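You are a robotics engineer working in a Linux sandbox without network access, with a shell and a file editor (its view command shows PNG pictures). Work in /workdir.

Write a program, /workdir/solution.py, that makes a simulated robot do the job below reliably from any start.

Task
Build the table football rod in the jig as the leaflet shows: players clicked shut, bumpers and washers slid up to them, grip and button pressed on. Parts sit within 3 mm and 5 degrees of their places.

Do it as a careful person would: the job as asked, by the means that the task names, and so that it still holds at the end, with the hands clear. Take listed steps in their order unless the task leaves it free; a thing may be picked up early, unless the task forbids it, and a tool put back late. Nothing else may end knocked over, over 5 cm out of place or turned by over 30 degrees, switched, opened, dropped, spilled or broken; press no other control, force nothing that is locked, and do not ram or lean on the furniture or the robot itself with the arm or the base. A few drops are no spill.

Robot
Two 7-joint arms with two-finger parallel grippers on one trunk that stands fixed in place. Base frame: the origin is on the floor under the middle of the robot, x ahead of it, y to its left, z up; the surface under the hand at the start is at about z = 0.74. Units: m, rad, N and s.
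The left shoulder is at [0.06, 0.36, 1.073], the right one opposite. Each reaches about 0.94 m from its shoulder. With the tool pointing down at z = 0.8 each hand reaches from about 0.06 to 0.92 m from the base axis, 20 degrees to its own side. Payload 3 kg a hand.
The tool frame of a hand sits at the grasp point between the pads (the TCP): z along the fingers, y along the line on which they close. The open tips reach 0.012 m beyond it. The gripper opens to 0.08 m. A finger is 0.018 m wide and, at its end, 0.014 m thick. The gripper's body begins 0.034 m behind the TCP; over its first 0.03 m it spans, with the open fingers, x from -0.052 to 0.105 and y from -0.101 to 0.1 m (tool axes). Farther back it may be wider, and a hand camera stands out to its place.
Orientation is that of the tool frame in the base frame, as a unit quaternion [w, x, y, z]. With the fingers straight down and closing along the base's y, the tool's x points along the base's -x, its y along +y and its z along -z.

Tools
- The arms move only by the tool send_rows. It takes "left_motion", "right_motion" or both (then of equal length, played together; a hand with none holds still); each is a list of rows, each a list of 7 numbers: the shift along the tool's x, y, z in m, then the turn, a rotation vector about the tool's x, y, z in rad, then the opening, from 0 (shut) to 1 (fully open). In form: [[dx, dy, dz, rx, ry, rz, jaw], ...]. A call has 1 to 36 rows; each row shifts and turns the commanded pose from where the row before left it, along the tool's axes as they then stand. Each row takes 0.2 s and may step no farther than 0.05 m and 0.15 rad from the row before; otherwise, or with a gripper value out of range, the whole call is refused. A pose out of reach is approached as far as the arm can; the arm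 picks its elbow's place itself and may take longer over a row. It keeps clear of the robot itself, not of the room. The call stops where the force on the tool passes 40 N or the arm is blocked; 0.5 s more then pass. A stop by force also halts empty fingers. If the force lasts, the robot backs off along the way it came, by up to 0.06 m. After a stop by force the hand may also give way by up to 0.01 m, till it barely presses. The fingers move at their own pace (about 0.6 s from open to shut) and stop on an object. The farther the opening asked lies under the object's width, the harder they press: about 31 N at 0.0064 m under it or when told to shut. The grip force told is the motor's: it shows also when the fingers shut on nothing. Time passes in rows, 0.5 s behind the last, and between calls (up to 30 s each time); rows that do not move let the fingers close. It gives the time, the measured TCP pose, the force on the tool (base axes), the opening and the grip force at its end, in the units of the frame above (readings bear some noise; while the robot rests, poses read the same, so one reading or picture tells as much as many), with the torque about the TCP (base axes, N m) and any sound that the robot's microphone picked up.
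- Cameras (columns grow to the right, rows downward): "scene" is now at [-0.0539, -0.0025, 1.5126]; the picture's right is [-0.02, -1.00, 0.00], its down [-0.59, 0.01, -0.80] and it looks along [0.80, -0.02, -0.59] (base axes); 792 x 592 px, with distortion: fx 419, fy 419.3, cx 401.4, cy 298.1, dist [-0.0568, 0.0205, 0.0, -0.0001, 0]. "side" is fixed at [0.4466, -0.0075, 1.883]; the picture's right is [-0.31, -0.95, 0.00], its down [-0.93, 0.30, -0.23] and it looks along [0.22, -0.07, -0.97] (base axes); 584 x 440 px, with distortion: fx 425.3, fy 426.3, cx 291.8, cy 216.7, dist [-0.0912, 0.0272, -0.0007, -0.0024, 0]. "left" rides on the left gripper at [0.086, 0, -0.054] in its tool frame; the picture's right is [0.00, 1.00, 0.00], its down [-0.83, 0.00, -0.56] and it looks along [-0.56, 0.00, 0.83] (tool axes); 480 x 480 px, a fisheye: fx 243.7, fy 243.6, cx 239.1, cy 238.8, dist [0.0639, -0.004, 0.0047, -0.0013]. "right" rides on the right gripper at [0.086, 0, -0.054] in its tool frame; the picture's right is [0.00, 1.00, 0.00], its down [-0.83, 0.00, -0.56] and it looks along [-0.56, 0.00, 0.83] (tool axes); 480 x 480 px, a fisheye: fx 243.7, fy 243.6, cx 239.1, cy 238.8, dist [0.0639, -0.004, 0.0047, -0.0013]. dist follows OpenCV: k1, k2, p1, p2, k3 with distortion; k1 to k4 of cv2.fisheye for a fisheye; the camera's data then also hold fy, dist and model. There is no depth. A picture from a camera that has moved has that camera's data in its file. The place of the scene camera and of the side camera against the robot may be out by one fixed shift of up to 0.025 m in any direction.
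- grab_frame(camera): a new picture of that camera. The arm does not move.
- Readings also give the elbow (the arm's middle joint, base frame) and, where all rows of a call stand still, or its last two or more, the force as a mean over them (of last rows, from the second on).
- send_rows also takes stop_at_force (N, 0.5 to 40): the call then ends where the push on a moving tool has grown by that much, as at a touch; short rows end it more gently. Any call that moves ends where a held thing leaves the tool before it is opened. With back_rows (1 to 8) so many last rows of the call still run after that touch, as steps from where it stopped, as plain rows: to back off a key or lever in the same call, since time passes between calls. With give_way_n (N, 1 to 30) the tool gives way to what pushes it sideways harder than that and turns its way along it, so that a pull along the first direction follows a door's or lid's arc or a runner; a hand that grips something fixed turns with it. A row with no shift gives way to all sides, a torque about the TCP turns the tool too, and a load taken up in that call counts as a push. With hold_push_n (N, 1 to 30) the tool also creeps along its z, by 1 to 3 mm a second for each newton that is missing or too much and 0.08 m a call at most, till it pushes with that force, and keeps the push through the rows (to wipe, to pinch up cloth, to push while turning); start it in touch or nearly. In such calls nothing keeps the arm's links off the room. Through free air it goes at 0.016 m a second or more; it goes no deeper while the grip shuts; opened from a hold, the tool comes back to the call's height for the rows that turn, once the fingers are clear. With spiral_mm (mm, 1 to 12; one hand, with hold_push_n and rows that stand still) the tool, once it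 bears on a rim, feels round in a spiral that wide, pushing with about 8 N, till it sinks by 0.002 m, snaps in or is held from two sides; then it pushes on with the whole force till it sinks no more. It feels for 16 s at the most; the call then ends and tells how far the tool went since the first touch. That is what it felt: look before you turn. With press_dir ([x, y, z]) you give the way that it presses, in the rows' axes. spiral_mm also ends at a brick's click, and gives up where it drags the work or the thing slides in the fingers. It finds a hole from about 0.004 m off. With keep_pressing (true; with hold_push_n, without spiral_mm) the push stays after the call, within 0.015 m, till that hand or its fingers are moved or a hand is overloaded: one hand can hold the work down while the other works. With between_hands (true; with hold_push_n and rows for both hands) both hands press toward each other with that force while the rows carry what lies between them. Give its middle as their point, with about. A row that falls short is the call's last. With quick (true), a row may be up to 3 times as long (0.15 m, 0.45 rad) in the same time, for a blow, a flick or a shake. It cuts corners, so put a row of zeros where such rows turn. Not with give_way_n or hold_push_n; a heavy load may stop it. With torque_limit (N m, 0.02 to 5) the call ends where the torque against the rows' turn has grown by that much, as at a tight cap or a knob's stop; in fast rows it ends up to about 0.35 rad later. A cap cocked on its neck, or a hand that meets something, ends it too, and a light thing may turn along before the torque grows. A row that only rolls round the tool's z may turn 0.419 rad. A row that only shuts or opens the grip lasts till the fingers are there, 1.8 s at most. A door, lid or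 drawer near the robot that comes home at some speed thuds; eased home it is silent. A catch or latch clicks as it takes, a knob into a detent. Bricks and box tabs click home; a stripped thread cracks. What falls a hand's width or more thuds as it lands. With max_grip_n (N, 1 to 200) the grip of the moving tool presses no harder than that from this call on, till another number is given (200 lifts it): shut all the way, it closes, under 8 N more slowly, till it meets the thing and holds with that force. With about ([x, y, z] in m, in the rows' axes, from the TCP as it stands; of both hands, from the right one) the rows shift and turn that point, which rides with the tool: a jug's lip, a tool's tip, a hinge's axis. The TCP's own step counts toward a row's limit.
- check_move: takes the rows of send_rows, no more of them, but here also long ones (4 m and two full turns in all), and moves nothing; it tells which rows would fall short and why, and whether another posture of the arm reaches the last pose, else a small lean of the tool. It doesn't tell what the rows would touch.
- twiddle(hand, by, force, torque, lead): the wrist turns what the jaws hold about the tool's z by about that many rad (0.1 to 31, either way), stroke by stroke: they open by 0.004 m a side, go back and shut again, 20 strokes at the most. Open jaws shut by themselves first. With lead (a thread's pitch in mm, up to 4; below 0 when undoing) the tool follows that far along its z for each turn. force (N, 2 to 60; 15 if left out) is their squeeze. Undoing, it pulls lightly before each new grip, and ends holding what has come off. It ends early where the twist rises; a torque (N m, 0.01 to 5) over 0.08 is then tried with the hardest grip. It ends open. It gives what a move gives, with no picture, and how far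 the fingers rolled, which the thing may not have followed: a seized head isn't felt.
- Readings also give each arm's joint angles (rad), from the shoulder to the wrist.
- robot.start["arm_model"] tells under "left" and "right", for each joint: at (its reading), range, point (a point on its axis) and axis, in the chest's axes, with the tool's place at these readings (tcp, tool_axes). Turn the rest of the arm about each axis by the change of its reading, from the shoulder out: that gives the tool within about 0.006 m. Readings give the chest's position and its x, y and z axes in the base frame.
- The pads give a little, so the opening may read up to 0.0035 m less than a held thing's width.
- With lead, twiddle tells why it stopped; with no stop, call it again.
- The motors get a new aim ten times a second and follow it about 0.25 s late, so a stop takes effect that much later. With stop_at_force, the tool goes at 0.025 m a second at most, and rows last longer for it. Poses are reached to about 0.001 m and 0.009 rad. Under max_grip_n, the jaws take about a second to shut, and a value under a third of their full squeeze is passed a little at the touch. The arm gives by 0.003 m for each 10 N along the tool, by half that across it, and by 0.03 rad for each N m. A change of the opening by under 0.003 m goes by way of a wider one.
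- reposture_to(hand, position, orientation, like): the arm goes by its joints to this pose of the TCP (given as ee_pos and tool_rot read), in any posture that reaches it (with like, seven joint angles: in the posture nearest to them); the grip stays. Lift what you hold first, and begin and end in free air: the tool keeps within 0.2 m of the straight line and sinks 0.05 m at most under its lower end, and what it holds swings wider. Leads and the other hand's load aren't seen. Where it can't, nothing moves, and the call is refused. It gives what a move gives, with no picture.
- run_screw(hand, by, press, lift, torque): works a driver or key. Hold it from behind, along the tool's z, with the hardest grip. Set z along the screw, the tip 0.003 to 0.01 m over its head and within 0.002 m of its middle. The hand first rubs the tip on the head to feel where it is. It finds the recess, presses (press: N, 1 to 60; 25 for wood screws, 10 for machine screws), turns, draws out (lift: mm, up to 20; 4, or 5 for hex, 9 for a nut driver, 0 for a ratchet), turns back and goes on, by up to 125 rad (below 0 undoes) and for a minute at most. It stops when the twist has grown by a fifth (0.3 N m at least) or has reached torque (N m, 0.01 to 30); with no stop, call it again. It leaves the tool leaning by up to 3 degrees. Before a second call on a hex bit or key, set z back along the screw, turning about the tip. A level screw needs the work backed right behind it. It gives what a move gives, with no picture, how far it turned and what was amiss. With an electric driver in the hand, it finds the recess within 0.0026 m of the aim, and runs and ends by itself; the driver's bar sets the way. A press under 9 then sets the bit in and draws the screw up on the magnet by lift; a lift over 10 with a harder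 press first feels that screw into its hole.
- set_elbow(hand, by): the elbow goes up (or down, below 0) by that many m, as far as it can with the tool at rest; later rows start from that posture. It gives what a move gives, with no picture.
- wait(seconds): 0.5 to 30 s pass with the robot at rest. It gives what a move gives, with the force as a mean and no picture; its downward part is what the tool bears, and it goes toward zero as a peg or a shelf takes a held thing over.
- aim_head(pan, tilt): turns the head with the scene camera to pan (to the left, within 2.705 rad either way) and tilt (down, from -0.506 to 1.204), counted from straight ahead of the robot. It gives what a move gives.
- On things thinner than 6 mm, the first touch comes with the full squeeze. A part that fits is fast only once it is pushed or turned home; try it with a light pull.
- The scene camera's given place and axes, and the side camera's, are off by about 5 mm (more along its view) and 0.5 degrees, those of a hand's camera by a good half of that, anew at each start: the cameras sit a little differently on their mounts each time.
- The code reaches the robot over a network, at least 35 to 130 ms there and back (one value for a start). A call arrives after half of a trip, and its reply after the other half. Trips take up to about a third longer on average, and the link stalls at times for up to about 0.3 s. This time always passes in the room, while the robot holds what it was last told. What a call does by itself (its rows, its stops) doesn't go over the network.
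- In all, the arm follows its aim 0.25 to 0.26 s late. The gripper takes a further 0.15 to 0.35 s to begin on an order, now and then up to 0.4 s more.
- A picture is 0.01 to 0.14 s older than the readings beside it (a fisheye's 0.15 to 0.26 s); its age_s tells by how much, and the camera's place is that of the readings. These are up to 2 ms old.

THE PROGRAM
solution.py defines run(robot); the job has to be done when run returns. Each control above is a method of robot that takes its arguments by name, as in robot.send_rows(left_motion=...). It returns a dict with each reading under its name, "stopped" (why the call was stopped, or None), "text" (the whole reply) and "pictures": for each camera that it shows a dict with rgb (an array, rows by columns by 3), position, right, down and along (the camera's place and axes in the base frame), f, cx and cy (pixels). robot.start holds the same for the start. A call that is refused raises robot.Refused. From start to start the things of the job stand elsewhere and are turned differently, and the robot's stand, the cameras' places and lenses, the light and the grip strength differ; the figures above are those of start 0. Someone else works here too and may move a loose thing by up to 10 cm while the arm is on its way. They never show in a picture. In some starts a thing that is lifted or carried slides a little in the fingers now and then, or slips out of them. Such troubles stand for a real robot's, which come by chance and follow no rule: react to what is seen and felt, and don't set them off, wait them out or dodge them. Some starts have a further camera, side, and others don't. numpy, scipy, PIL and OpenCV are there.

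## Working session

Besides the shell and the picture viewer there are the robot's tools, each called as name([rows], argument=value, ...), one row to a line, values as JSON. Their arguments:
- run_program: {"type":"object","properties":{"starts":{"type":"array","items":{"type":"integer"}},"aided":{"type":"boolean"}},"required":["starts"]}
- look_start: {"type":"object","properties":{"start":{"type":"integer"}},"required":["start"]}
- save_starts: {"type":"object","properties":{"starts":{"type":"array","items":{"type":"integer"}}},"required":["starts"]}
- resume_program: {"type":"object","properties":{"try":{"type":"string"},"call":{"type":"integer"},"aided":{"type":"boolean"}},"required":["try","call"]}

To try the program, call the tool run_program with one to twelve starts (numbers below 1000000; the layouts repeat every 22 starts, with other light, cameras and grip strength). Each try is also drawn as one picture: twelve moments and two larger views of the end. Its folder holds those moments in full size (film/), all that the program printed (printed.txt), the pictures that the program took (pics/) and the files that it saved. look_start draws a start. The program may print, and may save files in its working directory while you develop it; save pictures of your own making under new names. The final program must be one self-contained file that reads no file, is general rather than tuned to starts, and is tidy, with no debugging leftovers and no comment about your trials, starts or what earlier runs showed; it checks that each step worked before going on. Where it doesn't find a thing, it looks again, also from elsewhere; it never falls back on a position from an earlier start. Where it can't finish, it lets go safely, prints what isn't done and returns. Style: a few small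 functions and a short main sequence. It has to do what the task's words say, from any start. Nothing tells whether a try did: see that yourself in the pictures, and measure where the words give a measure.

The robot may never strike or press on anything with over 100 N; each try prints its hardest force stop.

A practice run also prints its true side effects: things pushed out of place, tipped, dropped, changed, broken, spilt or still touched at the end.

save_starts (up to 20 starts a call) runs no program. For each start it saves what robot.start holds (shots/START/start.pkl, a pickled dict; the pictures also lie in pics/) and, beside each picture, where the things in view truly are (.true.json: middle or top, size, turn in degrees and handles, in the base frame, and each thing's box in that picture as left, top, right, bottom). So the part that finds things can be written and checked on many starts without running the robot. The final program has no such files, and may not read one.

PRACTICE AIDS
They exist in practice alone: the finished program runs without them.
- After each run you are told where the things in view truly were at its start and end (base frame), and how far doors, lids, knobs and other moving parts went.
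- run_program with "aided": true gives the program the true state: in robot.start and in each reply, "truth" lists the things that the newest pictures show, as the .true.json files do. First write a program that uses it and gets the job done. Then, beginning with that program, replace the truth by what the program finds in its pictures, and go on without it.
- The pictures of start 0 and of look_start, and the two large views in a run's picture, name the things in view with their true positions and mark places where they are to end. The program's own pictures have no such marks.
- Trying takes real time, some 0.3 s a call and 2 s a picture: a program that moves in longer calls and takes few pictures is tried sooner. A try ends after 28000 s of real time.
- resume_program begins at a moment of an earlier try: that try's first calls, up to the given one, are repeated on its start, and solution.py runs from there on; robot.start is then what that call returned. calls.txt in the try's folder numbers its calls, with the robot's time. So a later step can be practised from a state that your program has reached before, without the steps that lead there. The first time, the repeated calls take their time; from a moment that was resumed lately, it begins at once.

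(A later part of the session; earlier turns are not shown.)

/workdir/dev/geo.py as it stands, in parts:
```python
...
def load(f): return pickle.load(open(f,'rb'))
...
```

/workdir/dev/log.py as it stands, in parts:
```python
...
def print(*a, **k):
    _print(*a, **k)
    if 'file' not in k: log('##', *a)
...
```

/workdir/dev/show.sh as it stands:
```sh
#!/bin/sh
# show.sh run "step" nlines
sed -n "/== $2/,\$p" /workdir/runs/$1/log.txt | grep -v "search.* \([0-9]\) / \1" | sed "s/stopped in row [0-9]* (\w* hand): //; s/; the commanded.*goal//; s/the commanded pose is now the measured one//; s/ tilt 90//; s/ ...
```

```bash
cd /workdir && cat dev/t12.py dev/t13.py dev/off.py; grep -l pop runs/020*/log.txt runs/019*/log.txt; grep -n "pop\|snap\|^==" runs/020_start3/log.txt | cut -c1-150
```

```text
exec(open('/workdir/dev/off.py').read())
def fits(run):
    out=[]; f=open(f'/workdir/runs/{run}/fits.pkl','rb')
    while True:
        try: out.append(pickle.load(f))
        except EOFError: return out
def usecal(run):
    J,m=pickle.load(open(f'/workdir/runs/{run}/cal.pkl','rb'))
    for h in m: ARMS[h].mount=m[h]
    return J
KINDS={k.name:k for k in list(KIT)+[JIG]}
if __name__=='__main__':
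    run=sys.argv[1]; usecal(run); ims=[]
    for name,vs,guess,slack,axes,T,q in fits(run):
        if vs[-1][1:] in sys.argv[2:] : ims.append(draw(new(f'{run}/{vs[-1]}'),KINDS[name].outline,T,size=420,pad=30))
    tile(ims,3)
# re-run logged fits offline: python t13.py kind run...
exec(open('/workdir/dev/t12.py').read().split("if __name__")[0])
def err(kind,T,view):
    c=apply(T,(kind.low+kind.high)/2); m=[t for t in view.truth or [] if kind.name.split()[0] in t['name']]
    if not m: return np.full(3,np.nan)
    m=min(m,key=lambda t:norm(np.array(t['centre'])*1000-c)); e=c-np.array(m['centre'])*1000; e[2]+=2.5*(kind is PEGGED); return e
def cases(word,runs):
    for run in runs:
        J=usecal(run)
        for name,vs,guess,slack,axes,T,q in fits(run):
            if word in name:
                yield run,KINDS[name],[new(f'{run}/{v}') for v in vs],guess,slack,axes,T,q,('hand' if slack[1]==1 else 'seat' if guess[2,3]>783 else 'table')
if __name__=='__main__':
    ims=[]
    for run,kind,vs,guess,slack,axes,T0,q0,ctx in cases(sys.argv[1],sys.argv[2:]):
        T,q=refit(kind,vs,guess,slack,axes)
        print(vs[-1].name[-12:],ctx,len(vs),f'{q0:.2f} -> {q:.2f}',err(kind,T0,vs[-1]).round(1),err(kind,T,vs[-1]).round(1))
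        ims.append(draw(vs[-1],kind.outline,T,size=260,pad=15))
    tile(ims[:24],6)
# offline helpers
import sys, pickle, glob, numpy as np, cv2
np.set_printoptions(precision=2, suppress=True, linewidth=170)
for f in sorted(glob.glob('/workdir/src/[a-f]_*.py')): exec(compile(open(f).read(), f, 'exec'))
class FakeArm(Arm):
    def __init__(self, name):
        self.name, self.mount, self.robot, self.load = name, CAMERA, self, None
        self.side = 1 if name == 'left' else -1; self.shoulder = np.array([60, 360 * self.side, 1073.])
    def grab_frame(self, camera): return {'pictures': {camera: self.pic}}
ARMS = {h: FakeArm(h) for h in ('left', 'right')}
def mkview(pic, rd, h):
    a = ARMS[h]; a.pic = pic; w, x, y, z = rd[h + '_tool_rot']
    a.pose = pose(1000 * np.array(rd[h + '_ee_pos']), np.degrees(Rotation.from_quat([x, y, z, w]).as_rotvec())); a.width = rd[h + '_width'] * 1000
    v = View(a); v.truth = pic.get('truth'); return v
def old(f, h):
    p = pickle.load(open('/workdir/runs/' + f + '.pkl', 'rb')); v = mkview(p, p, h); v.name = f; return v
def olds(pat, h): return [old(f[14:-4], h) for f in sorted(glob.glob('/workdir/runs/' + pat + '.pkl'))]
def vec(T): return np.r_[T[:3, 3], turn_of(T)]
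def draw(view, outline, T, sc=4, pad=20, reach=2, size=None):
    P, uv, n, c = view.edges(outline, T)
    if not len(P): return np.zeros((10, 10, 3), np.uint8)
    m, ok = view.misses(uv, n, c, reach)
    lo = np.maximum(uv.min(0) - pad, 0).astype(int); hi = np.minimum(uv.max(0) + pad, 479).astype(int)
    if size: sc = size / max(hi - lo)
    im = cv2.resize(view.rgb[lo[1]:hi[1], lo[0]:hi[0], ::-1].astype(np.uint8), None, fx=sc, fy=sc, interpolation=cv2.INTER_CUBIC)
    for u, k, o in zip(uv, m, ok):
        cv2.circle(im, tuple(((u - lo + .5) * sc - .5).round().astype(int)), 1, (0, 255, 0) if o and abs(k) < 1 else (0, 255, 255) if o else (255, 0, 255), -1)
    cv2.putText(im, getattr(view, 'name', '')[-14:], (2, 12), 0, 0.45, (255, 255, 255), 1)
    return im
def tile(ims, cols, out='/tmp/a.png'):
    H = max(i.shape[0] for i in ims); W = max(i.shape[1] for i in ims); rows = (len(ims) + cols - 1) // cols
    M = np.zeros((rows * H, cols * W, 3), np.uint8)
    for k, i in enumerate(ims): M[k // cols * H:k // cols * H + i.shape[0], k % cols * W:k % cols * W + i.shape[1]] = i
    cv2.imwrite(out, M)
def cal0():
    for a in ARMS.values(): a.mount = CAMERA
    vs = olds('007_start0/rn?', 'right') + olds('007_start0/ln?', 'left')
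    return fit(jig_outline, vs, shift(810, -130, 793), [10, 10, 10, .02, .02, 2], (12, 9, 6, 4, 3, 2, 2, 2), calibrate=list(ARMS.values()))[0]
def new(f):
    p = pickle.load(open('/workdir/runs/' + f + '.pkl', 'rb')); p['rgb'] = cv2.imdecode(p['rgb'], 1)
    v = mkview(p, p, p['hand']); v.name = f; v.mount0 = p['mount']; return v
def news(run, ks): return [new(f'{run}/v{k:03d}') for k in ks]
def at_height(T, z): return raised(T, z - T[2, 3])
def truth_of(views):
    out = {}
    for v in views:
        for t in v.truth or []: out[(t['name'], tuple(np.round(t['centre'], 2)))] = t
    return list(out.values())
def shell_pose(t):
    return at_height(shift(*np.array(t['centre']) * 1000) @ spin(Z, t['yaw'] + 90) @ shift(22.5), 746.8)
def shot(n):
    import json
    s = pickle.load(open(f'/workdir/shots/{n}/start.pkl', 'rb')); vs = []
    for h in 'right', 'left':
        p = s['pictures'][h]; v = mkview(p, s, h); v.name = f'shot{n}{h}'
        v.truth = [t for f in glob.glob(f'/workdir/shots/{n}/pics/*.true.json') for t in json.load(open(f))['things']]; vs.append(v)
    return vs
DBG=False
def loadcal(s):
    J, m = pickle.load(open(f'/tmp/cal{s}.pkl', 'rb'))
    for h in m: ARMS[h].mount = m[h]
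    return J
runs/020_start3/log.txt
runs/020_start8/log.txt
10:== right pegged shell (call 28, real 112s)
25:== middle pegged shell (call 66, real 233s)
43:== left pegged shell (call 108, real 350s)
53:== room for the rod (call 130, real 405s)
62:== rod (call 149, real 518s)
75:== right striped shell (call 171, real 567s)
82:   c188 t337 r [ 791.1 -298.9  807.3] w33.0 F [ 0.3 -0.9  0.6] {'stop_a': 5} STOP  snap
85:== middle striped shell (call 193, real 615s)
92:   c210 t369 r [ 790.  -129.8  809.9] w33.0 F [-0.5  0.6  1.2] {'stop_a': 5} STOP  snap
95:== left striped shell (call 215, real 661s)
102:   c232 t402 r [788.9  41.1 809.3] w33.1 F [-0.9  0.   0.5] {'stop_a': 5} STOP  snap
105:== right bumper (call 237, real 707s)
115:   c256 t469 r [ 812.5 -328.1  801.9] w28.7 F [ 0.1 -3.6 -1. ] {'hold_p': 6, 'spiral': 5} stopped in row 3 (right hand): it sank and bears again, 
118:== left bumper (call 262, real 853s)
130:== right washer (call 286, real 942s)
141:== left washer (call 309, real 1088s)
151:== grip (call 334, real 1149s)
158:   c351 t654 r [ 808.8 -487.6  797.6] w27.6 F [1.4 0.8 0.7] {'stop_a': 5} STOP  snap
161:== button (call 357, real 1202s)
178:   c390 t772 r [ 807.9 -567.   797.3] w10.2 F [ 0.  -4.3  0.3] {'stop_a': 20}   snap
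```

```bash
cd /workdir && grep -n "pop" runs/020_start3/log.txt | cut -c1-250; python dev/t13.py button 020_start0 020_start14 020_start3 020_start8 019_start2
```

```text
115:   c256 t469 r [ 812.5 -328.1  801.9] w28.7 F [ 0.1 -3.6 -1. ] {'hold_p': 6, 'spiral': 5} stopped in row 3 (right hand): it sank and bears again, or is held from two sides; the commanded pose is now the measured one  pop
_start0/v096 table 1 0.82 -> 0.82 [ 0.2  2.4 -2.7] [ 0.2  2.4 -2.7]
_start0/v097 table 2 0.76 -> 0.76 [ 0.1  1.5 -0.9] [ 0.1  1.5 -0.9]
_start0/v098 seat 1 0.57 -> 0.57 [-0.5 -0.9  2.1] [-0.5 -0.9  2.1]
_start0/v100 seat 2 0.82 -> 0.82 [-0.1  0.5 -0.2] [-0.1  0.5 -0.2]
start14/v109 table 1 0.77 -> 0.77 [ 0.1  1.1 -1.1] [ 0.1  1.1 -1.1]
start14/v110 table 2 0.76 -> 0.76 [ 0.1  0.7 -0.3] [ 0.1  0.7 -0.3]
start14/v111 seat 1 0.59 -> 0.59 [-0.5 -1.6  1.5] [-0.5 -1.6  1.5]
start14/v113 seat 2 0.81 -> 0.81 [ 0.1  0.2 -0.2] [ 0.1  0.2 -0.2]
_start3/v086 table 1 0.77 -> 0.77 [-0.3  2.4 -2.1] [-0.3  2.4 -2.1]
_start3/v087 table 2 0.70 -> 0.70 [-0.2  1.8 -0.9] [-0.2  1.8 -0.9]
_start3/v088 seat 1 0.61 -> 0.61 [-0.4  0.5  1. ] [-0.4  0.5  1. ]
_start3/v090 seat 2 0.03 -> 0.03 [-9.9 -1.  -5.6] [-9.9 -1.  -5.6]
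_start8/v087 table 1 0.80 -> 0.80 [ 0.1  1.7 -1.4] [ 0.1  1.7 -1.4]
_start8/v088 table 2 0.78 -> 0.78 [ 0.1  1.4 -0.9] [ 0.1  1.4 -0.9]
_start8/v089 seat 1 0.55 -> 0.55 [0.  0.5 0.1] [0.  0.5 0.1]
_start8/v091 seat 2 0.47 -> 0.47 [ 117.9 -144.1   43.3] [ 117.9 -144.1   43.3]
_start8/v096 table 1 0.52 -> 0.52 [-0.1  6.6  3.6] [-0.1  6.6  3.6]
_start8/v097 table 2 0.45 -> 0.45 [-0.1  6.4  4.1] [-0.1  6.4  4.1]
_start8/v102 table 1 0.55 -> 0.55 [-0.2  7.2  2.5] [-0.2  7.2  2.5]
_start8/v103 table 2 0.48 -> 0.48 [-0.2  6.7  4.2] [-0.2  6.7  4.2]
_start8/v108 table 1 0.55 -> 0.55 [-0.3  6.5  3.7] [-0.3  6.5  3.7]
_start8/v109 table 2 0.47 -> 0.47 [-0.4  7.   2.3] [-0.4  7.   2.3]
_start8/v114 table 1 0.48 -> 0.48 [ 1.5  7.3 -3.4] [ 1.5  7.3 -3.4]
_start8/v119 table 1 0.50 -> 0.50 [ 1.6  7.  -3.5] [ 1.6  7.  -3.5]
_start8/v120 table 2 0.40 -> 0.40 [ 1.1  7.2 -0.6] [ 1.1  7.2 -0.6]
_start2/v099 table 1 0.77 -> 0.77 [ 0.3  2.  -1.6] [ 0.3  2.  -1.6]
_start2/v100 table 2 0.75 -> 0.75 [ 0.3  1.3 -0.3] [ 0.3  1.3 -0.3]
_start2/v105 table 1 0.80 -> 0.80 [ 0.2  2.1 -1.9] [ 0.2  2.1 -1.9]
_start2/v106 table 2 0.74 -> 0.74 [ 0.2  1.1 -0.1] [ 0.2  1.1 -0.1]
_start2/v111 table 1 0.75 -> 0.75 [ 0.4  1.3 -0.9] [ 0.4  1.3 -0.9]
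_start2/v112 table 2 0.77 -> 0.77 [ 0.4  1.  -0.3] [ 0.4  1.  -0.3]
_start2/v113 seat 1 0.70 -> 0.70 [ 0.5  1.5 -0.4] [ 0.5  1.5 -0.4]
_start2/v115 seat 2 0.86 -> 0.86 [-0.2  0.6  0. ] [-0.2  0.6  0. ]
```

View /tmp/a.png

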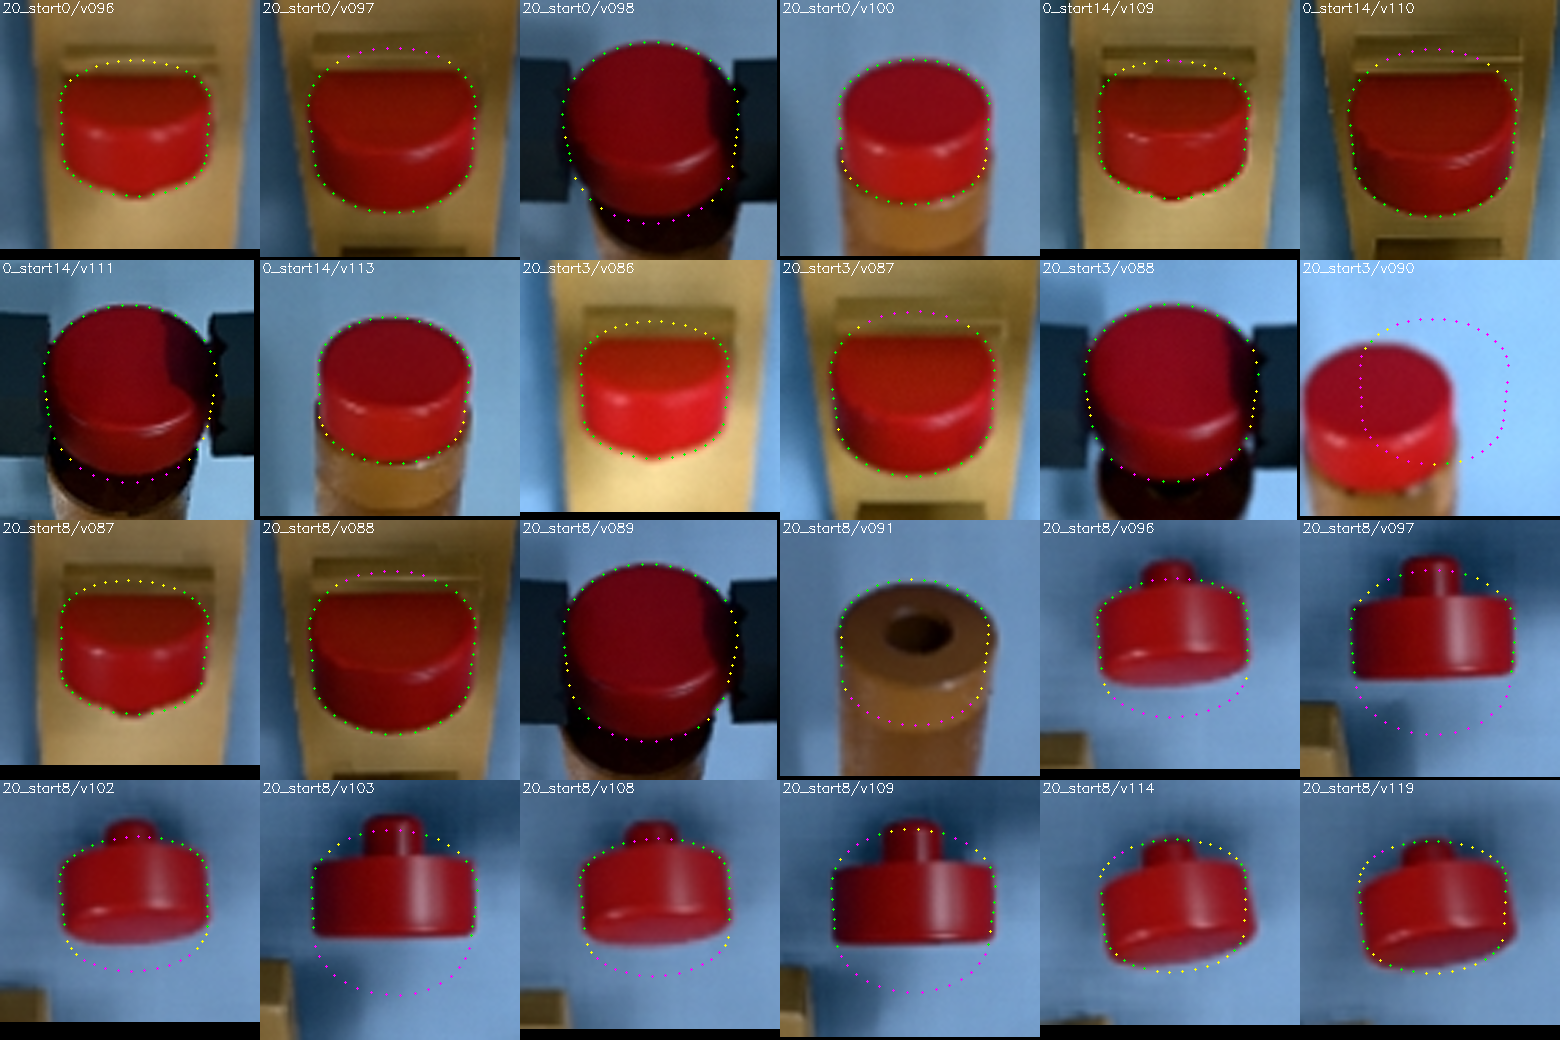

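```bash
cd /workdir && for r in runs/020_start*; do echo "#### $r"; sed -n '/== right bumper/,/== button/p' $r/log.txt | grep "^==\|^##\|stop_a.: 5} \(STOP\|the\)\|spiral\|got\|40 N\|pop" | sed "s/stopped in row [0-9]* (\w* hand): //; s/; the commanded.*goal//; s/the commanded pose is now the measured one//; s/it sank and bears again, or is held from two sides/SANK/; s/'//g; s/  */ /g; s/\[ /[/g; s/(call.*//" | cut -c1-130 | tr '\n' '|' | sed 's/|==/\n==/g'; echo; done
```

```text
#### runs/020_start0
== right bumper | c290 t502 r [809.9 -508.1 796.8] w28.9 F [0.5 -1. -1.2] {stop_a: 5} STOP | c291 t511 r [809.3 -441.9 796.6] w28.9 F [1.1 -0.8 -1.5] {hold_p: 6, spiral: 5} | c292 t514 r [809.6 -395.8 796.4] w28.9 F [-0.2 0.5 -0.8] {stop_a: 5} STOP | c293 t539 r [810.6 -326.8 800.4] w28.9 F [1.3 -5.8 -0.1] {hold_p: 6, spiral: 5} | got 195.0 of 191.0
== left bumper | got 120.3 of 121.0
== right washer | got 168.0 of 167.0
== left washer | c395 t694 l [810.6 89.9 796.9] w28.4 F [-0.9 2.3 -0.5] {stop_a: 5} STOP | got 96.1 of 97.0
== grip | c419 t731 r [809.2 -485.8 798. ] w27.8 F [0.6 0.8 -2.4] {stop_a: 5} STOP snap| got 54.8 of 53.0
== button |
#### runs/020_start14
== right bumper | c310 t522 r [809.6 -558.7 797. ] w29.0 F [0.2 0.4 -0.3] {stop_a: 5} STOP | c311 t534 r [809.4 -479.2 797.2] w29.0 F [0.5 -0.1 0.1] {hold_p: 6, spiral: 5} | got 189.9 of 191.0
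== left bumper | c349 t592 l [809.7 129.5 797.8] w28.6 F [0.1 0.3 -0.3] {stop_a: 5} STOP | c350 t601 l [808.9 57.7 796.1] w28.6 F [-0.5 -0.1 -0.9] {hold_p: 6, spiral: 5} | got 121.0 of 121.0| c361 t617 l [805.8 46.3 795. ] w19.1 F [0.9 -0.1 0.1] {stop_a: 5} STOP | c373 t633 l [809. 48.6 812.3] w19.0 F [0.1 0. 0.3] {stop_a: 5} STOP |## left bumper: the force on the tool changed by as much as was asked; the commanded pose now lies on the rows line, as far along 
== right washer | c413 t691 r [641.7 -371.2 768.4] w28.4 F [0.2 -0.6 0. ] {} the force on the tool passed its limit at 40 N (the readings are from | c421 t706 r [807.9 -455.9 796.8] w28.4 F [2.2 0.5 -0.3] {stop_a: 5} STOP | c422 t730 r [810.7 -400. 796.2] w28.4 F [2.9 -6.1 2.9] {hold_p: 6, spiral: 5} | got 167.7 of 167.0
== left washer | c458 t780 l [806.6 111.1 795.5] w28.7 F [4. -1.7 -1.2] {stop_a: 5} STOP | c459 t793 l [806.7 43.9 795.5] w28.7 F [6.4 0.8 0.2] {hold_p: 6, spiral: 5} | got 96.4 of 97.0
== grip | c486 t837 r [810. -536.7 796.4] w27.9 F [0.8 -0.4 -2.2] {stop_a: 5} STOP snap| got 55.1 of 53.0
== button |
#### runs/020_start3
== right bumper | c253 t432 r [811.5 -455.3 797.2] w28.7 F [0.2 1. 0.5] {stop_a: 5} STOP | c254 t444 r [811.5 -375.8 797.5] w28.7 F [0. 0.3 0. ] {hold_p: 6, spiral: 5} | c255 t446 r [811.8 -362.9 797.7] w28.7 F [1.2 -0.2 -0.4] {stop_a: 5} STOP | c256 t469 r [812.5 -328.1 801.9] w28.7 F [0.1 -3.6 -1. ] {hold_p: 6, spiral: 5} SANK; pop| got 194.9 of 191.0
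== left bumper | c278 t502 l [807.8 178.5 797.6] w28.9 F [1. -0.7 -1.3] {stop_a: 5} STOP | c279 t515 l [808.2 99.5 798.3] w28.9 F [0.5 0.7 -1.8] {hold_p: 6, spiral: 5} | got 120.6 of 121.0
== right washer | c302 t554 r [809.3 -395.4 798.4] w28.3 F [0.3 0.6 0. ] {stop_a: 5} STOP | c303 t579 r [811.5 -346.2 801.9] w28.3 F [0.8 -6.4 2.5] {hold_p: 6, spiral: 5} | got 170.2 of 167.0
== left washer | c328 t618 l [809. 90.1 798.8] w28.4 F [-0.8 1.4 -0.3] {stop_a: 5} STOP | got 95.9 of 97.0
== grip | c351 t654 r [808.8 -487.6 797.6] w27.6 F [1.4 0.8 0.7] {stop_a: 5} STOP snap| got 54.1 of 53.0
== button |
#### runs/020_start4
== right bumper | c361 t580 r [809.1 -509. 798.3] w29.0 F [-0.2 0.2 -1. ] {stop_a: 5} STOP | c362 t592 r [809.3 -428.9 798.4] w28.8 F [-0.9 0. -0.4] {hold_p: 6, spiral: 5} | c363 t595 r [809.5 -396.5 798.7] w28.8 F [-0.8 -0.3 -1.7] {stop_a: 5} STOP | c364 t620 r [811.6 -328.5 804.1] w29.2 F [0.2 -7.7 0.7] {hold_p: 6, spiral: 5} | got 194.7 of 191.0
== left bumper | got 120.9 of 121.0
== right washer | got 167.9 of 167.0
== left washer | c463 t766 l [807.3 123.2 802.1] w27.8 F [0.3 -0.6 1.3] {stop_a: 5} STOP | c464 t789 l [809.1 87.8 810.6] w27.8 F [0.8 3.8 -1.3] {hold_p: 6, spiral: 5} | got 99.1 of 97.0
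== grip | c488 t827 r [809.9 -487. 800. ] w27.8 F [0.7 1.2 -2.1] {stop_a: 5} STOP snap| got 54.9 of 53.0
== button |
#### runs/020_start5
== right bumper | c370 t612 r [810.6 -443. 796.1] w29.3 F [0.5 -0.4 -0.1] {stop_a: 5} STOP | c371 t624 r [811.1 -366.3 796.1] w29.3 F [-0.8 -1. -1.1] {hold_p: 6, spiral: 5} | c372 t626 r [811.1 -357.2 796. ] w29.3 F [0.3 0.5 -1.6] {stop_a: 5} STOP | c373 t647 r [809.4 -327.5 806.8] w29.3 F [-0.4 -7.3 -3.2] {hold_p: 6, spiral: 5} | got 195.3 of 191.0
== left bumper | c395 t683 l [809.8 125. 796.1] w28.9 F [0.6 0.2 0.6] {stop_a: 5} STOP | c396 t706 l [810.5 67.8 799.8] w28.9 F [-1.7 6.3 -1.1] {hold_p: 6, spiral: 5} | got 125.7 of 121.0
== right washer | c412 t730 r [641.7 -320. 768.8] w28.3 F [0.4 -0.8 0.9] {} the force on the tool passed its limit at 40 N (the readings are from a| c420 t748 r [810.2 -349.7 797.1] w28.3 F [1. -1.4 -2.2] {stop_a: 5} STOP | got 165.6 of 167.0
== left washer | c451 t790 l [809.3 161.5 798. ] w28.5 F [-0.3 0.3 0.3] {stop_a: 5} STOP | c452 t803 l [809. 92.8 797.7] w28.5 F [2. 1.7 3.9] {hold_p: 6, spiral: 5} | got 95.2 of 97.0
== grip | c488 t856 r [810. -486.3 798. ] w27.5 F [-0.3 -0.3 -2. ] {stop_a: 5} STOP snap| got 55.1 of 53.0
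== button |
#### runs/020_start6
== right bumper | c232 t386 r [810.1 -509. 798. ] w29.2 F [-1.2 -0.3 -1.1] {stop_a: 5} STOP | c233 t395 r [809.3 -429.4 797.4] w29.2 F [-0.2 -0.1 -0.4] {hold_p: 6, spiral: 5} | c234 t397 r [810.2 -394.8 797.3] w29.2 F [0. -0.8 0.5] {stop_a: 5} STOP | c235 t406 r [809.6 -330.6 797.2] w29.1 F [-0.4 -0.4 -0.4] {hold_p: 6, spiral: 5} SANK; | got 191.7 of 191.0
== left bumper | got 120.8 of 121.0
== right washer | got 167.5 of 167.0
== left washer | c337 t561 l [810.5 90.7 796.1] w28.6 F [0.2 1.4 0.5] {stop_a: 5} STOP | got 95.7 of 97.0
== grip | c373 t615 r [810.5 -486.8 799.4] w27.8 F [1.1 -1. -1.2] {stop_a: 5} STOP snap| got 55.0 of 53.0
== button |
#### runs/020_start8
== right bumper | c272 t459 r [810. -510.4 797.8] w28.7 F [0.3 -0.1 -2.1] {stop_a: 5} STOP pop| c273 t469 r [810.9 -442.2 796.3] w28.7 F [-0.3 -2.6 0.1] {hold_p: 6, spiral: 5} | c274 t472 r [810.3 -405.3 796.3] w28.7 F [0.3 1. -0.3] {stop_a: 5} STOP | c275 t485 r [809.8 -331.2 796.4] w28.7 F [-0.3 -3.6 -0.4] {hold_p: 6, spiral: 5} | got 191.3 of 191.0
== left bumper | c300 t524 l [809.9 114.4 795.9] w28.7 F [0. -0.5 0.4] {stop_a: 5} STOP | c301 t533 l [809.9 70.5 796.3] w28.7 F [-0.3 0.7 -0.2] {hold_p: 6, spiral: 5} SANK; | got 121.9 of 121.0
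== right washer | c327 t578 r [811.5 -350.7 797.5] w28.0 F [-0.5 -0.9 -0.8] {stop_a: 5} STOP | got 165.0 of 167.0
== left washer | got 95.9 of 97.0| c374 t644 l [809.4 96.4 797. ] w19.2 F [-0.2 0.1 -0.2] {stop_a: 5} STOP 
== grip | got 54.9 of 53.0
== button |
#### runs/020_start9
== right bumper | c302 t518 r [809.4 -209.8 795.6] w28.6 F [0. 0. 0.1] {stop_a: 5} STOP | c303 t528 r [809.7 -130. 795.6] w28.6 F [-1.5 -3. 0.5] {hold_p: 6, spiral: 5} | got 191.9 of 191.0
== left bumper | c326 t570 l [809.5 297.4 796.8] w28.7 F [-0.4 -0.2 -0.8] {stop_a: 5} STOP | c327 t577 l [809.5 271.4 796.9] w28.7 F [0.2 0.5 -0.8] {hold_p: 6, spiral: 5} SANK; | got 121.5 of 121.0
== right washer | got 167.8 of 167.0
== left washer | c389 t676 l [811.5 290.2 798.9] w28.6 F [-0.5 2. 0.4] {stop_a: 5} STOP | got 95.7 of 97.0
== grip | c426 t731 r [810.2 -287.4 799.6] w27.8 F [0.2 0.7 -1.4] {stop_a: 5} STOP snap| got 55.0 of 53.0
== button |
```

```bash
cd /workdir && sed -n '/== right striped/,/== left bumper/p' runs/020_start8/log.txt | cut -c1-190; cat > /tmp/t.py <<'E'
import pickle,sys,glob,numpy as np
run=sys.argv[1]
for k in sys.argv[3:]:
    p=pickle.load(open(f'/workdir/runs/{run}/v{int(k):03d}.pkl','rb'))
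    print(k,[(t['name'][:7],[round(c*1000,1) for c in t['centre']],t.get('yaw'),t.get('tilt')) for t in p['truth'] or [] if sys.argv[2] in t['name']])
E
python /tmp/t.py 020_start8 striped 60 62 64 66 68 70 92 93 94 95
```

```text
== right striped shell (call 190, real 578s)
  fit stripe ['v043'] q1.00 [ 627.4 -425.7  745.5] d [-1.4  0.  -1.1 -0.3  0.2 -0. ] err [-0.5 -0.1 -0.5] -0.2 tilt 0
  fit stripe ['v043', 'v044'] q0.98 [ 627.6 -425.8  745.8] d [ 0.2 -0.1 -0.9  0.1  0.3 -0. ] err [-0.3 -0.2 -0.4] -0.2 tilt 0
  hop right last cost 0.0 open 50 [ 646. -431.  753.    0.    0.   -0.  164.] -> [ 791. -300.  806.   -0.    0.    0.    0.]
   c199 t349 r [ 646.6 -430.4  753.4] w49.4 F [1.3 0.7 0. ] {'stop_a': 6}  
   c202 t354 r [ 645.8 -431.7  778.3] w33.0 F [ 0.2 -0.3  0. ] {'stop_a': 20}  
  fit stripe ['v045'] q0.56 [ 810.3 -299.4  829.8] d [-0.1 -0.   0.5 -0.2 -0.4 -0. ] err [ 0.3 -0.3 -0.3] -0.1 tilt 0
   c207 t365 r [ 790.4 -300.4  806.7] w33.0 F [-0.7  0.3  0. ] {'stop_a': 5} STOP  snap
  gap -0.2
  fit stripe ['v046', 'v047'] q0.80 [ 810.1 -300.7  798.7] d [-0.2 -0.9 -1.   0.7 -0.4 -0.1] err [ 0.1  0.3 -1.5] -0.1 tilt 0
== middle striped shell (call 212, real 627s)
  fit stripe ['v048'] q1.00 [ 753.3 -519.2  745.8] d [-1.1 -0.1 -0.8 -0.3 -0.3  0.1] err [ 0.3 -0.2 -1. ] -0.0 tilt 0
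  fit stripe ['v048', 'v049'] q0.97 [ 753.3 -519.   745.8] d [ 0.   0.2 -0.8 -0.1 -0.3 -0. ] err [ 0.3 -0.  -1.1] -0.0 tilt 0
  hop right last cost 0.1 open 50 [ 753. -539.  753.    0.   -0.    0.   90.] -> [ 791. -130.  806.   -0.    0.    0.    0.]
   c219 t382 r [ 752.8 -538.2  752.3] w50.1 F [ 0.1 -0.9  1.1] {'stop_a': 6}  
   c223 t388 r [ 753.  -538.5  777.8] w33.0 F [-0.3  0.4 -0.8] {'stop_a': 20}  
  fit stripe ['v050'] q0.63 [ 809.4 -124.6  825.2] d [-0.2 -0.   0.4 -0.  -0.6  0.1] err [ 0.4  0.3 -1. ] 0.3 tilt 0
   c230 t399 r [ 790.7 -131.3  806.4] w33.0 F [ 1.4 -0.4  0.4] {'stop_a': 5} STOP  snap
  gap -0.1
  fit stripe ['v051', 'v052'] q0.81 [ 810.4 -131.2  798.6] d [ 0.2 -1.3 -1.1 -0.4 -0.2 -0.2] err [ 0.4 -0.1 -1.5] -0.2 tilt 0
== left striped shell (call 235, real 670s)
  fit stripe ['v053'] q0.97 [ 640.1 -568.6  745.9] d [-0.7 -0.2 -0.8  0.4  0.2 -0. ] err [-0.3  0.4  0. ] -0.4 tilt 0
  fit stripe ['v053', 'v054'] q0.97 [ 640.1 -568.7  746. ] d [ 0.1 -0.1 -0.6  0.1 -0.1  0. ] err [-0.2  0.3  0. ] -0.4 tilt 0
  hop right last cost 4.5 open 50 [ 629. -550.  755.  -10.   -6.    0.  -60.] -> [788.  40. 808.  -0. -12.   0.   0.]
   c242 t415 r [ 628.6 -549.3  756.3] w50.0 F [-0.6 -0.4  0.2] {'stop_a': 6}  
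   c245 t420 r [ 628.9 -549.7  779.2] w32.9 F [-0.6 -0.2 -0.3] {'stop_a': 20}  
  fit stripe ['v055'] q0.78 [811.4  43.  832.3] d [ 0.2  0.   0.3  0.1 -0.3  0. ] err [ 0.4  0.2 -0.7] -0.4 tilt 0
   c251 t431 r [788.2  39.9 808.5] w32.9 F [ 0.6 -1.1  0.4] {'stop_a': 5} STOP  snap
  gap -0.2
  fit stripe ['v056', 'v057'] q0.87 [810.   39.9 799.2] d [-0.1 -0.2 -0.4  0.3 -0.4  0.1] err [ 0.  -0.1 -1. ] 0.1 tilt 0
== right bumper (call 256, real 714s)
  fit bumper ['v058'] q0.85 [ 638.4 -264.3  761.5] d [-0.7  0.3 -0.4  0.  -0.  -0.7] err [-0.6  0.7 -1.5]  tilt 90
  fit bumper ['v058', 'v059'] q0.81 [ 638.6 -264.8  762.3] d [ 0.2 -0.4  0.8  0.  -0.   0.2] err [-0.4  0.2 -0.7]  tilt 90
  hop right last cost 0.2 open 46 [ 638. -268.  768.   -0.   -5.    0.   90.] -> [ 810. -332.  798.   -0.    0.    0.   90.]
   c264 t447 r [ 637.7 -268.3  766.7] w46.1 F [ 0.8 -0.4 -0.7] {'stop_a': 6}  
   c267 t452 r [ 639.  -267.6  791.2] w28.7 F [-0.8 -0.8 -1. ] {'stop_a': 20}  
  fit bumper ['v060'] q0.77 [ 810.5 -518.9  790.7] d [ 0.   0.  -1.1 -0.   1.8 -0.3] err [ 0.5  0.1 -0.3]  tilt 90
   c272 t459 r [ 810.  -510.4  797.8] w28.7 F [ 0.3 -0.1 -2.1] {'stop_a': 5} STOP  pop
   c273 t469 r [ 810.9 -442.2  796.3] w28.7 F [-0.3 -2.6  0.1] {'hold_p': 6, 'spiral': 5}  
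   c274 t472 r [ 810.3 -405.3  796.3] w28.7 F [ 0.3  1.  -0.3] {'stop_a': 5} STOP 
   c275 t485 r [ 809.8 -331.2  796.4] w28.7 F [-0.3 -3.6 -0.4] {'hold_p': 6, 'spiral': 5}  
  got 191.3 of 191.0
  fit bumper ['v061', 'v062'] q0.86 [ 809.9 -329.   792.5] d [-0.4 -0.2 -0.1 -0.   0.  -0.3] err [-0.1  0.   0.5]  tilt 90
== left bumper (call 281, real 839s)
60 [('striped', [787.0, -301.0, 800.0], -90.0, 0), ('striped', [787.0, -131.0, 800.0], -90.0, 0), ('striped', [787.0, 40.0, 800.0], -90.0, 0)]
62 [('striped', [787.0, -299.0, 800.0], -89.0, 0), ('striped', [787.0, -129.0, 800.0], -89.0, 0), ('striped', [787.0, 41.0, 800.0], -88.0, 0)]
64 [('striped', [787.0, -299.0, 800.0], -89.0, 0), ('striped', [787.0, -129.0, 800.0], -89.0, 0), ('striped', [787.0, 41.0, 800.0], -88.0, 0)]
66 [('striped', [787.0, -301.0, 800.0], -91.0, 0), ('striped', [787.0, -131.0, 799.0], -91.0, 0), ('striped', [788.0, 39.0, 800.0], -91.0, 0)]
68 [('striped', [787.0, -301.0, 800.0], -91.0, 0), ('striped', [787.0, -131.0, 799.0], -91.0, 0), ('striped', [788.0, 39.0, 800.0], -91.0, 0)]
70 [('striped', [787.0, -301.0, 800.0], -91.0, 0), ('striped', [787.0, -131.0, 799.0], -91.0, 0), ('striped', [788.0, 39.0, 800.0], -91.0, 0)]
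92 [('striped', [787.0, -299.0, 800.0], -89.0, 0), ('striped', [787.0, -129.0, 801.0], -90.0, 1), ('striped', [788.0, 41.0, 800.0], -89.0, 0)]
93 [('striped', [787.0, -299.0, 800.0], -89.0, 0), ('striped', [787.0, -129.0, 801.0], -90.0, 1), ('striped', [788.0, 41.0, 800.0], -89.0, 0)]
94 [('striped', [787.0, -299.0, 800.0], -89.0, 0), ('striped', [787.0, -129.0, 801.0], -90.0, 1), ('striped', [788.0, 41.0, 800.0], -89.0, 0)]
95 [('striped', [787.0, -299.0, 800.0], -89.0, 0), ('striped', [787.0, -129.0, 801.0], -90.0, 1), ('striped', [788.0, 41.0, 800.0], -89.0, 0)]
```

View /workdir/runs/020_start8/film.png

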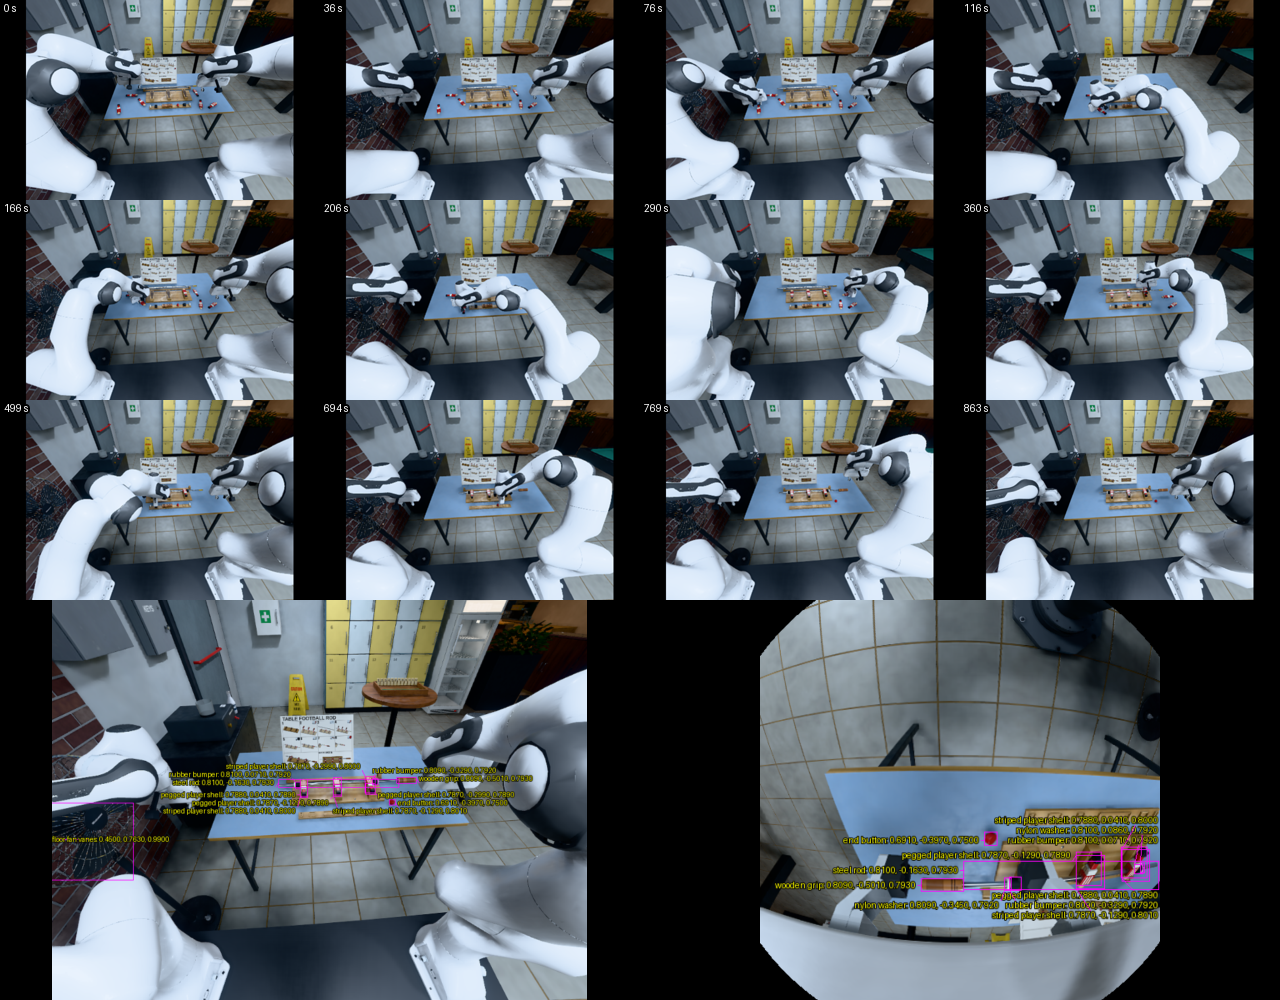

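```bash
cd /workdir && sh dev/show.sh 020_start5 "right striped" 60 170 | grep "fit\|##" | head -24; sh dev/show.sh 020_start4 "right striped" 100 170 | grep -B1 "##" | head -20; grep -n "slack\[1\]" dev/*.py
```

```text
 fit stripe [v040] q0.99 [745.6 -479.7 746. ] d [0.2 0.3 -0.7 0.3 -0.3 -0. ] err [0.4 -0. -1.1] 0.1 tilt 0
 fit stripe [v040, v041] q0.97 [745.7 -479.8 745.8] d [0.1 -0.1 -0.9 0.4 -0.4 -0. ] err [0.5 -0.1 -1.4] 0.1 tilt 0
 fit stripe [v042] q0.43 [811.3 -299.6 829.1] d [-0. -0.2 -0.3 0.6 -1. 0.1] err [0.3 -0.5 -0.3] -0.3 tilt 1
## right striped shell: the striped shell has slipped in the fingers
 fit stripe [v047] q1.00 [745.4 -480.3 745.9] d [-0.4 -0.5 -0.9 0.1 -0.2 0.1] err [0.1 -0.6 -1.2] 0.1 tilt 0
 fit stripe [v047, v048] q0.98 [745.3 -480.2 745.9] d [-0.1 0.1 -0.8 0.6 0.1 0.1] err [0.1 -0.5 -1.2] 0.2 tilt 0
 fit stripe [v049] q0.39 [810.8 -299.6 827.8] d [-0.3 -0.2 -0.1 0.2 -1.3 -0. ] err [0.8 0.3 -0.6] 0.3 tilt 0
## right striped shell: the striped shell has slipped in the fingers
 fit stripe [v054] q0.96 [745.7 -479.8 745.8] d [0.4 0.4 -1. 0.3 0.1 0.1] err [0.5 -0.2 -1.3] 0.3 tilt 0
 fit stripe [v054, v055] q0.96 [745.7 -479.8 746. ] d [-0. -0. -0.8 0.4 -0. 0. ] err [0.5 -0.2 -1.2] 0.4 tilt 0
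 fit stripe [v056] q0.43 [810.5 -299.5 829.9] d [-0.3 -0.2 -0.2 0.3 -1.2 0.2] err [0.5 0.4 -0.6] 0.0 tilt 0
## right striped shell: the striped shell has slipped in the fingers
 fit stripe [v061] q1.00 [747.1 -480.2 745.9] d [1.5 -0.4 -0.8 0.5 -0. -0.1] err [0.9 0.4 -1.2] 0.3 tilt 0
 fit stripe [v061, v062] q0.95 [746.9 -480.1 745.9] d [-0.2 0.1 -0.8 0.6 0.1 0. ] err [0.7 0.5 -1.2] 0.3 tilt 0
 fit stripe [v063] q0.41 [809.7 -299.4 827.5] d [-0.1 -0.1 0.1 -0.1 -1.2 0.2] err [0.8 -0.3 0. ] -0.2 tilt 0
## right striped shell: the striped shell has slipped in the fingers
 fit stripe [v068] q1.00 [747.1 -479.6 745.9] d [0.2 0.5 -0.9 0.4 0.2 0.1] err [0.9 0. -1.2] 0.4 tilt 0
 fit stripe [v068, v069] q0.98 [747.1 -479.6 745.8] d [-0. 0. -1. 0.5 0. 0.1] err [1. 0. -1.4] 0.4 tilt 0
 fit stripe [v070] q0.43 [810.6 -300.6 829.8] d [0. -0.1 -0.4 0. -1.4 -0.1] err [0.6 0.4 0.3] 0.1 tilt 0
## right striped shell: the striped shell has slipped in the fingers
 fit stripe [v075] q0.97 [746.8 -480.2 745.9] d [-0.3 -0.6 -0.8 0.2 -0.1 0.1] err [-0.3 -0.6 -1.2] -0.4 tilt 0
 fit stripe [v075, v076] q0.96 [746.8 -480.2 746.1] d [-0. -0. -0.6 0.2 0. 0.1] err [-0.3 -0.6 -0.9] -0.4 tilt 0
 fit stripe [v077] q0.46 [809.1 -299.4 829.4] d [-0.2 -0.2 0. 0.1 -1.1 0.2] err [0.1 -0.3 -0.1] -0.2 tilt 0
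 fit stripe [v078, v079] q0.77 [810.9 -300.1 799.1] d [0.6 -0.5 -0.7 -0.2 -1.1 0.3] err [0.9 -0.2 -1.3] 0.3 tilt 0
 fit stripe [v049] q0.41 [694.5 -400.1 775.9] d [0.7 0.3 0.1 -0. -0.1 -0. ] err [-0.5 -0.2 0.9] 0.3 tilt 0
## left striped shell: the striped shell has slipped in the fingers
--
 fit stripe [v056] q0.41 [685.4 -400.2 773.6] d [8.8 0.1 -0.2 0.1 3.7 0.3] err [-7.6 -0.1 1.2] -0.1 tilt 5
## left striped shell: the striped shell has slipped in the fingers
--
 fit stripe [v063] q0.42 [694.9 -399.2 776.9] d [0.6 0.3 0.3 -0.2 -0.1 -0. ] err [-0.1 -0.2 0.8] 0.0 tilt 0
## left striped shell: the striped shell has slipped in the fingers
--
 fit stripe [v070] q0.44 [695.4 -399.9 776.2] d [0.1 0.4 0.3 0.4 -0.2 -0.4] err [-0.6 0.1 0.2] 0.0 tilt 0
## left striped shell: the striped shell has slipped in the fingers
dev/t13.py:12:                yield run,KINDS[name],[new(f'{run}/{v}') for v in vs],guess,slack,axes,T,q,('hand' if slack[1]==1 else 'seat' if guess[2,3]>783 else 'table')
```

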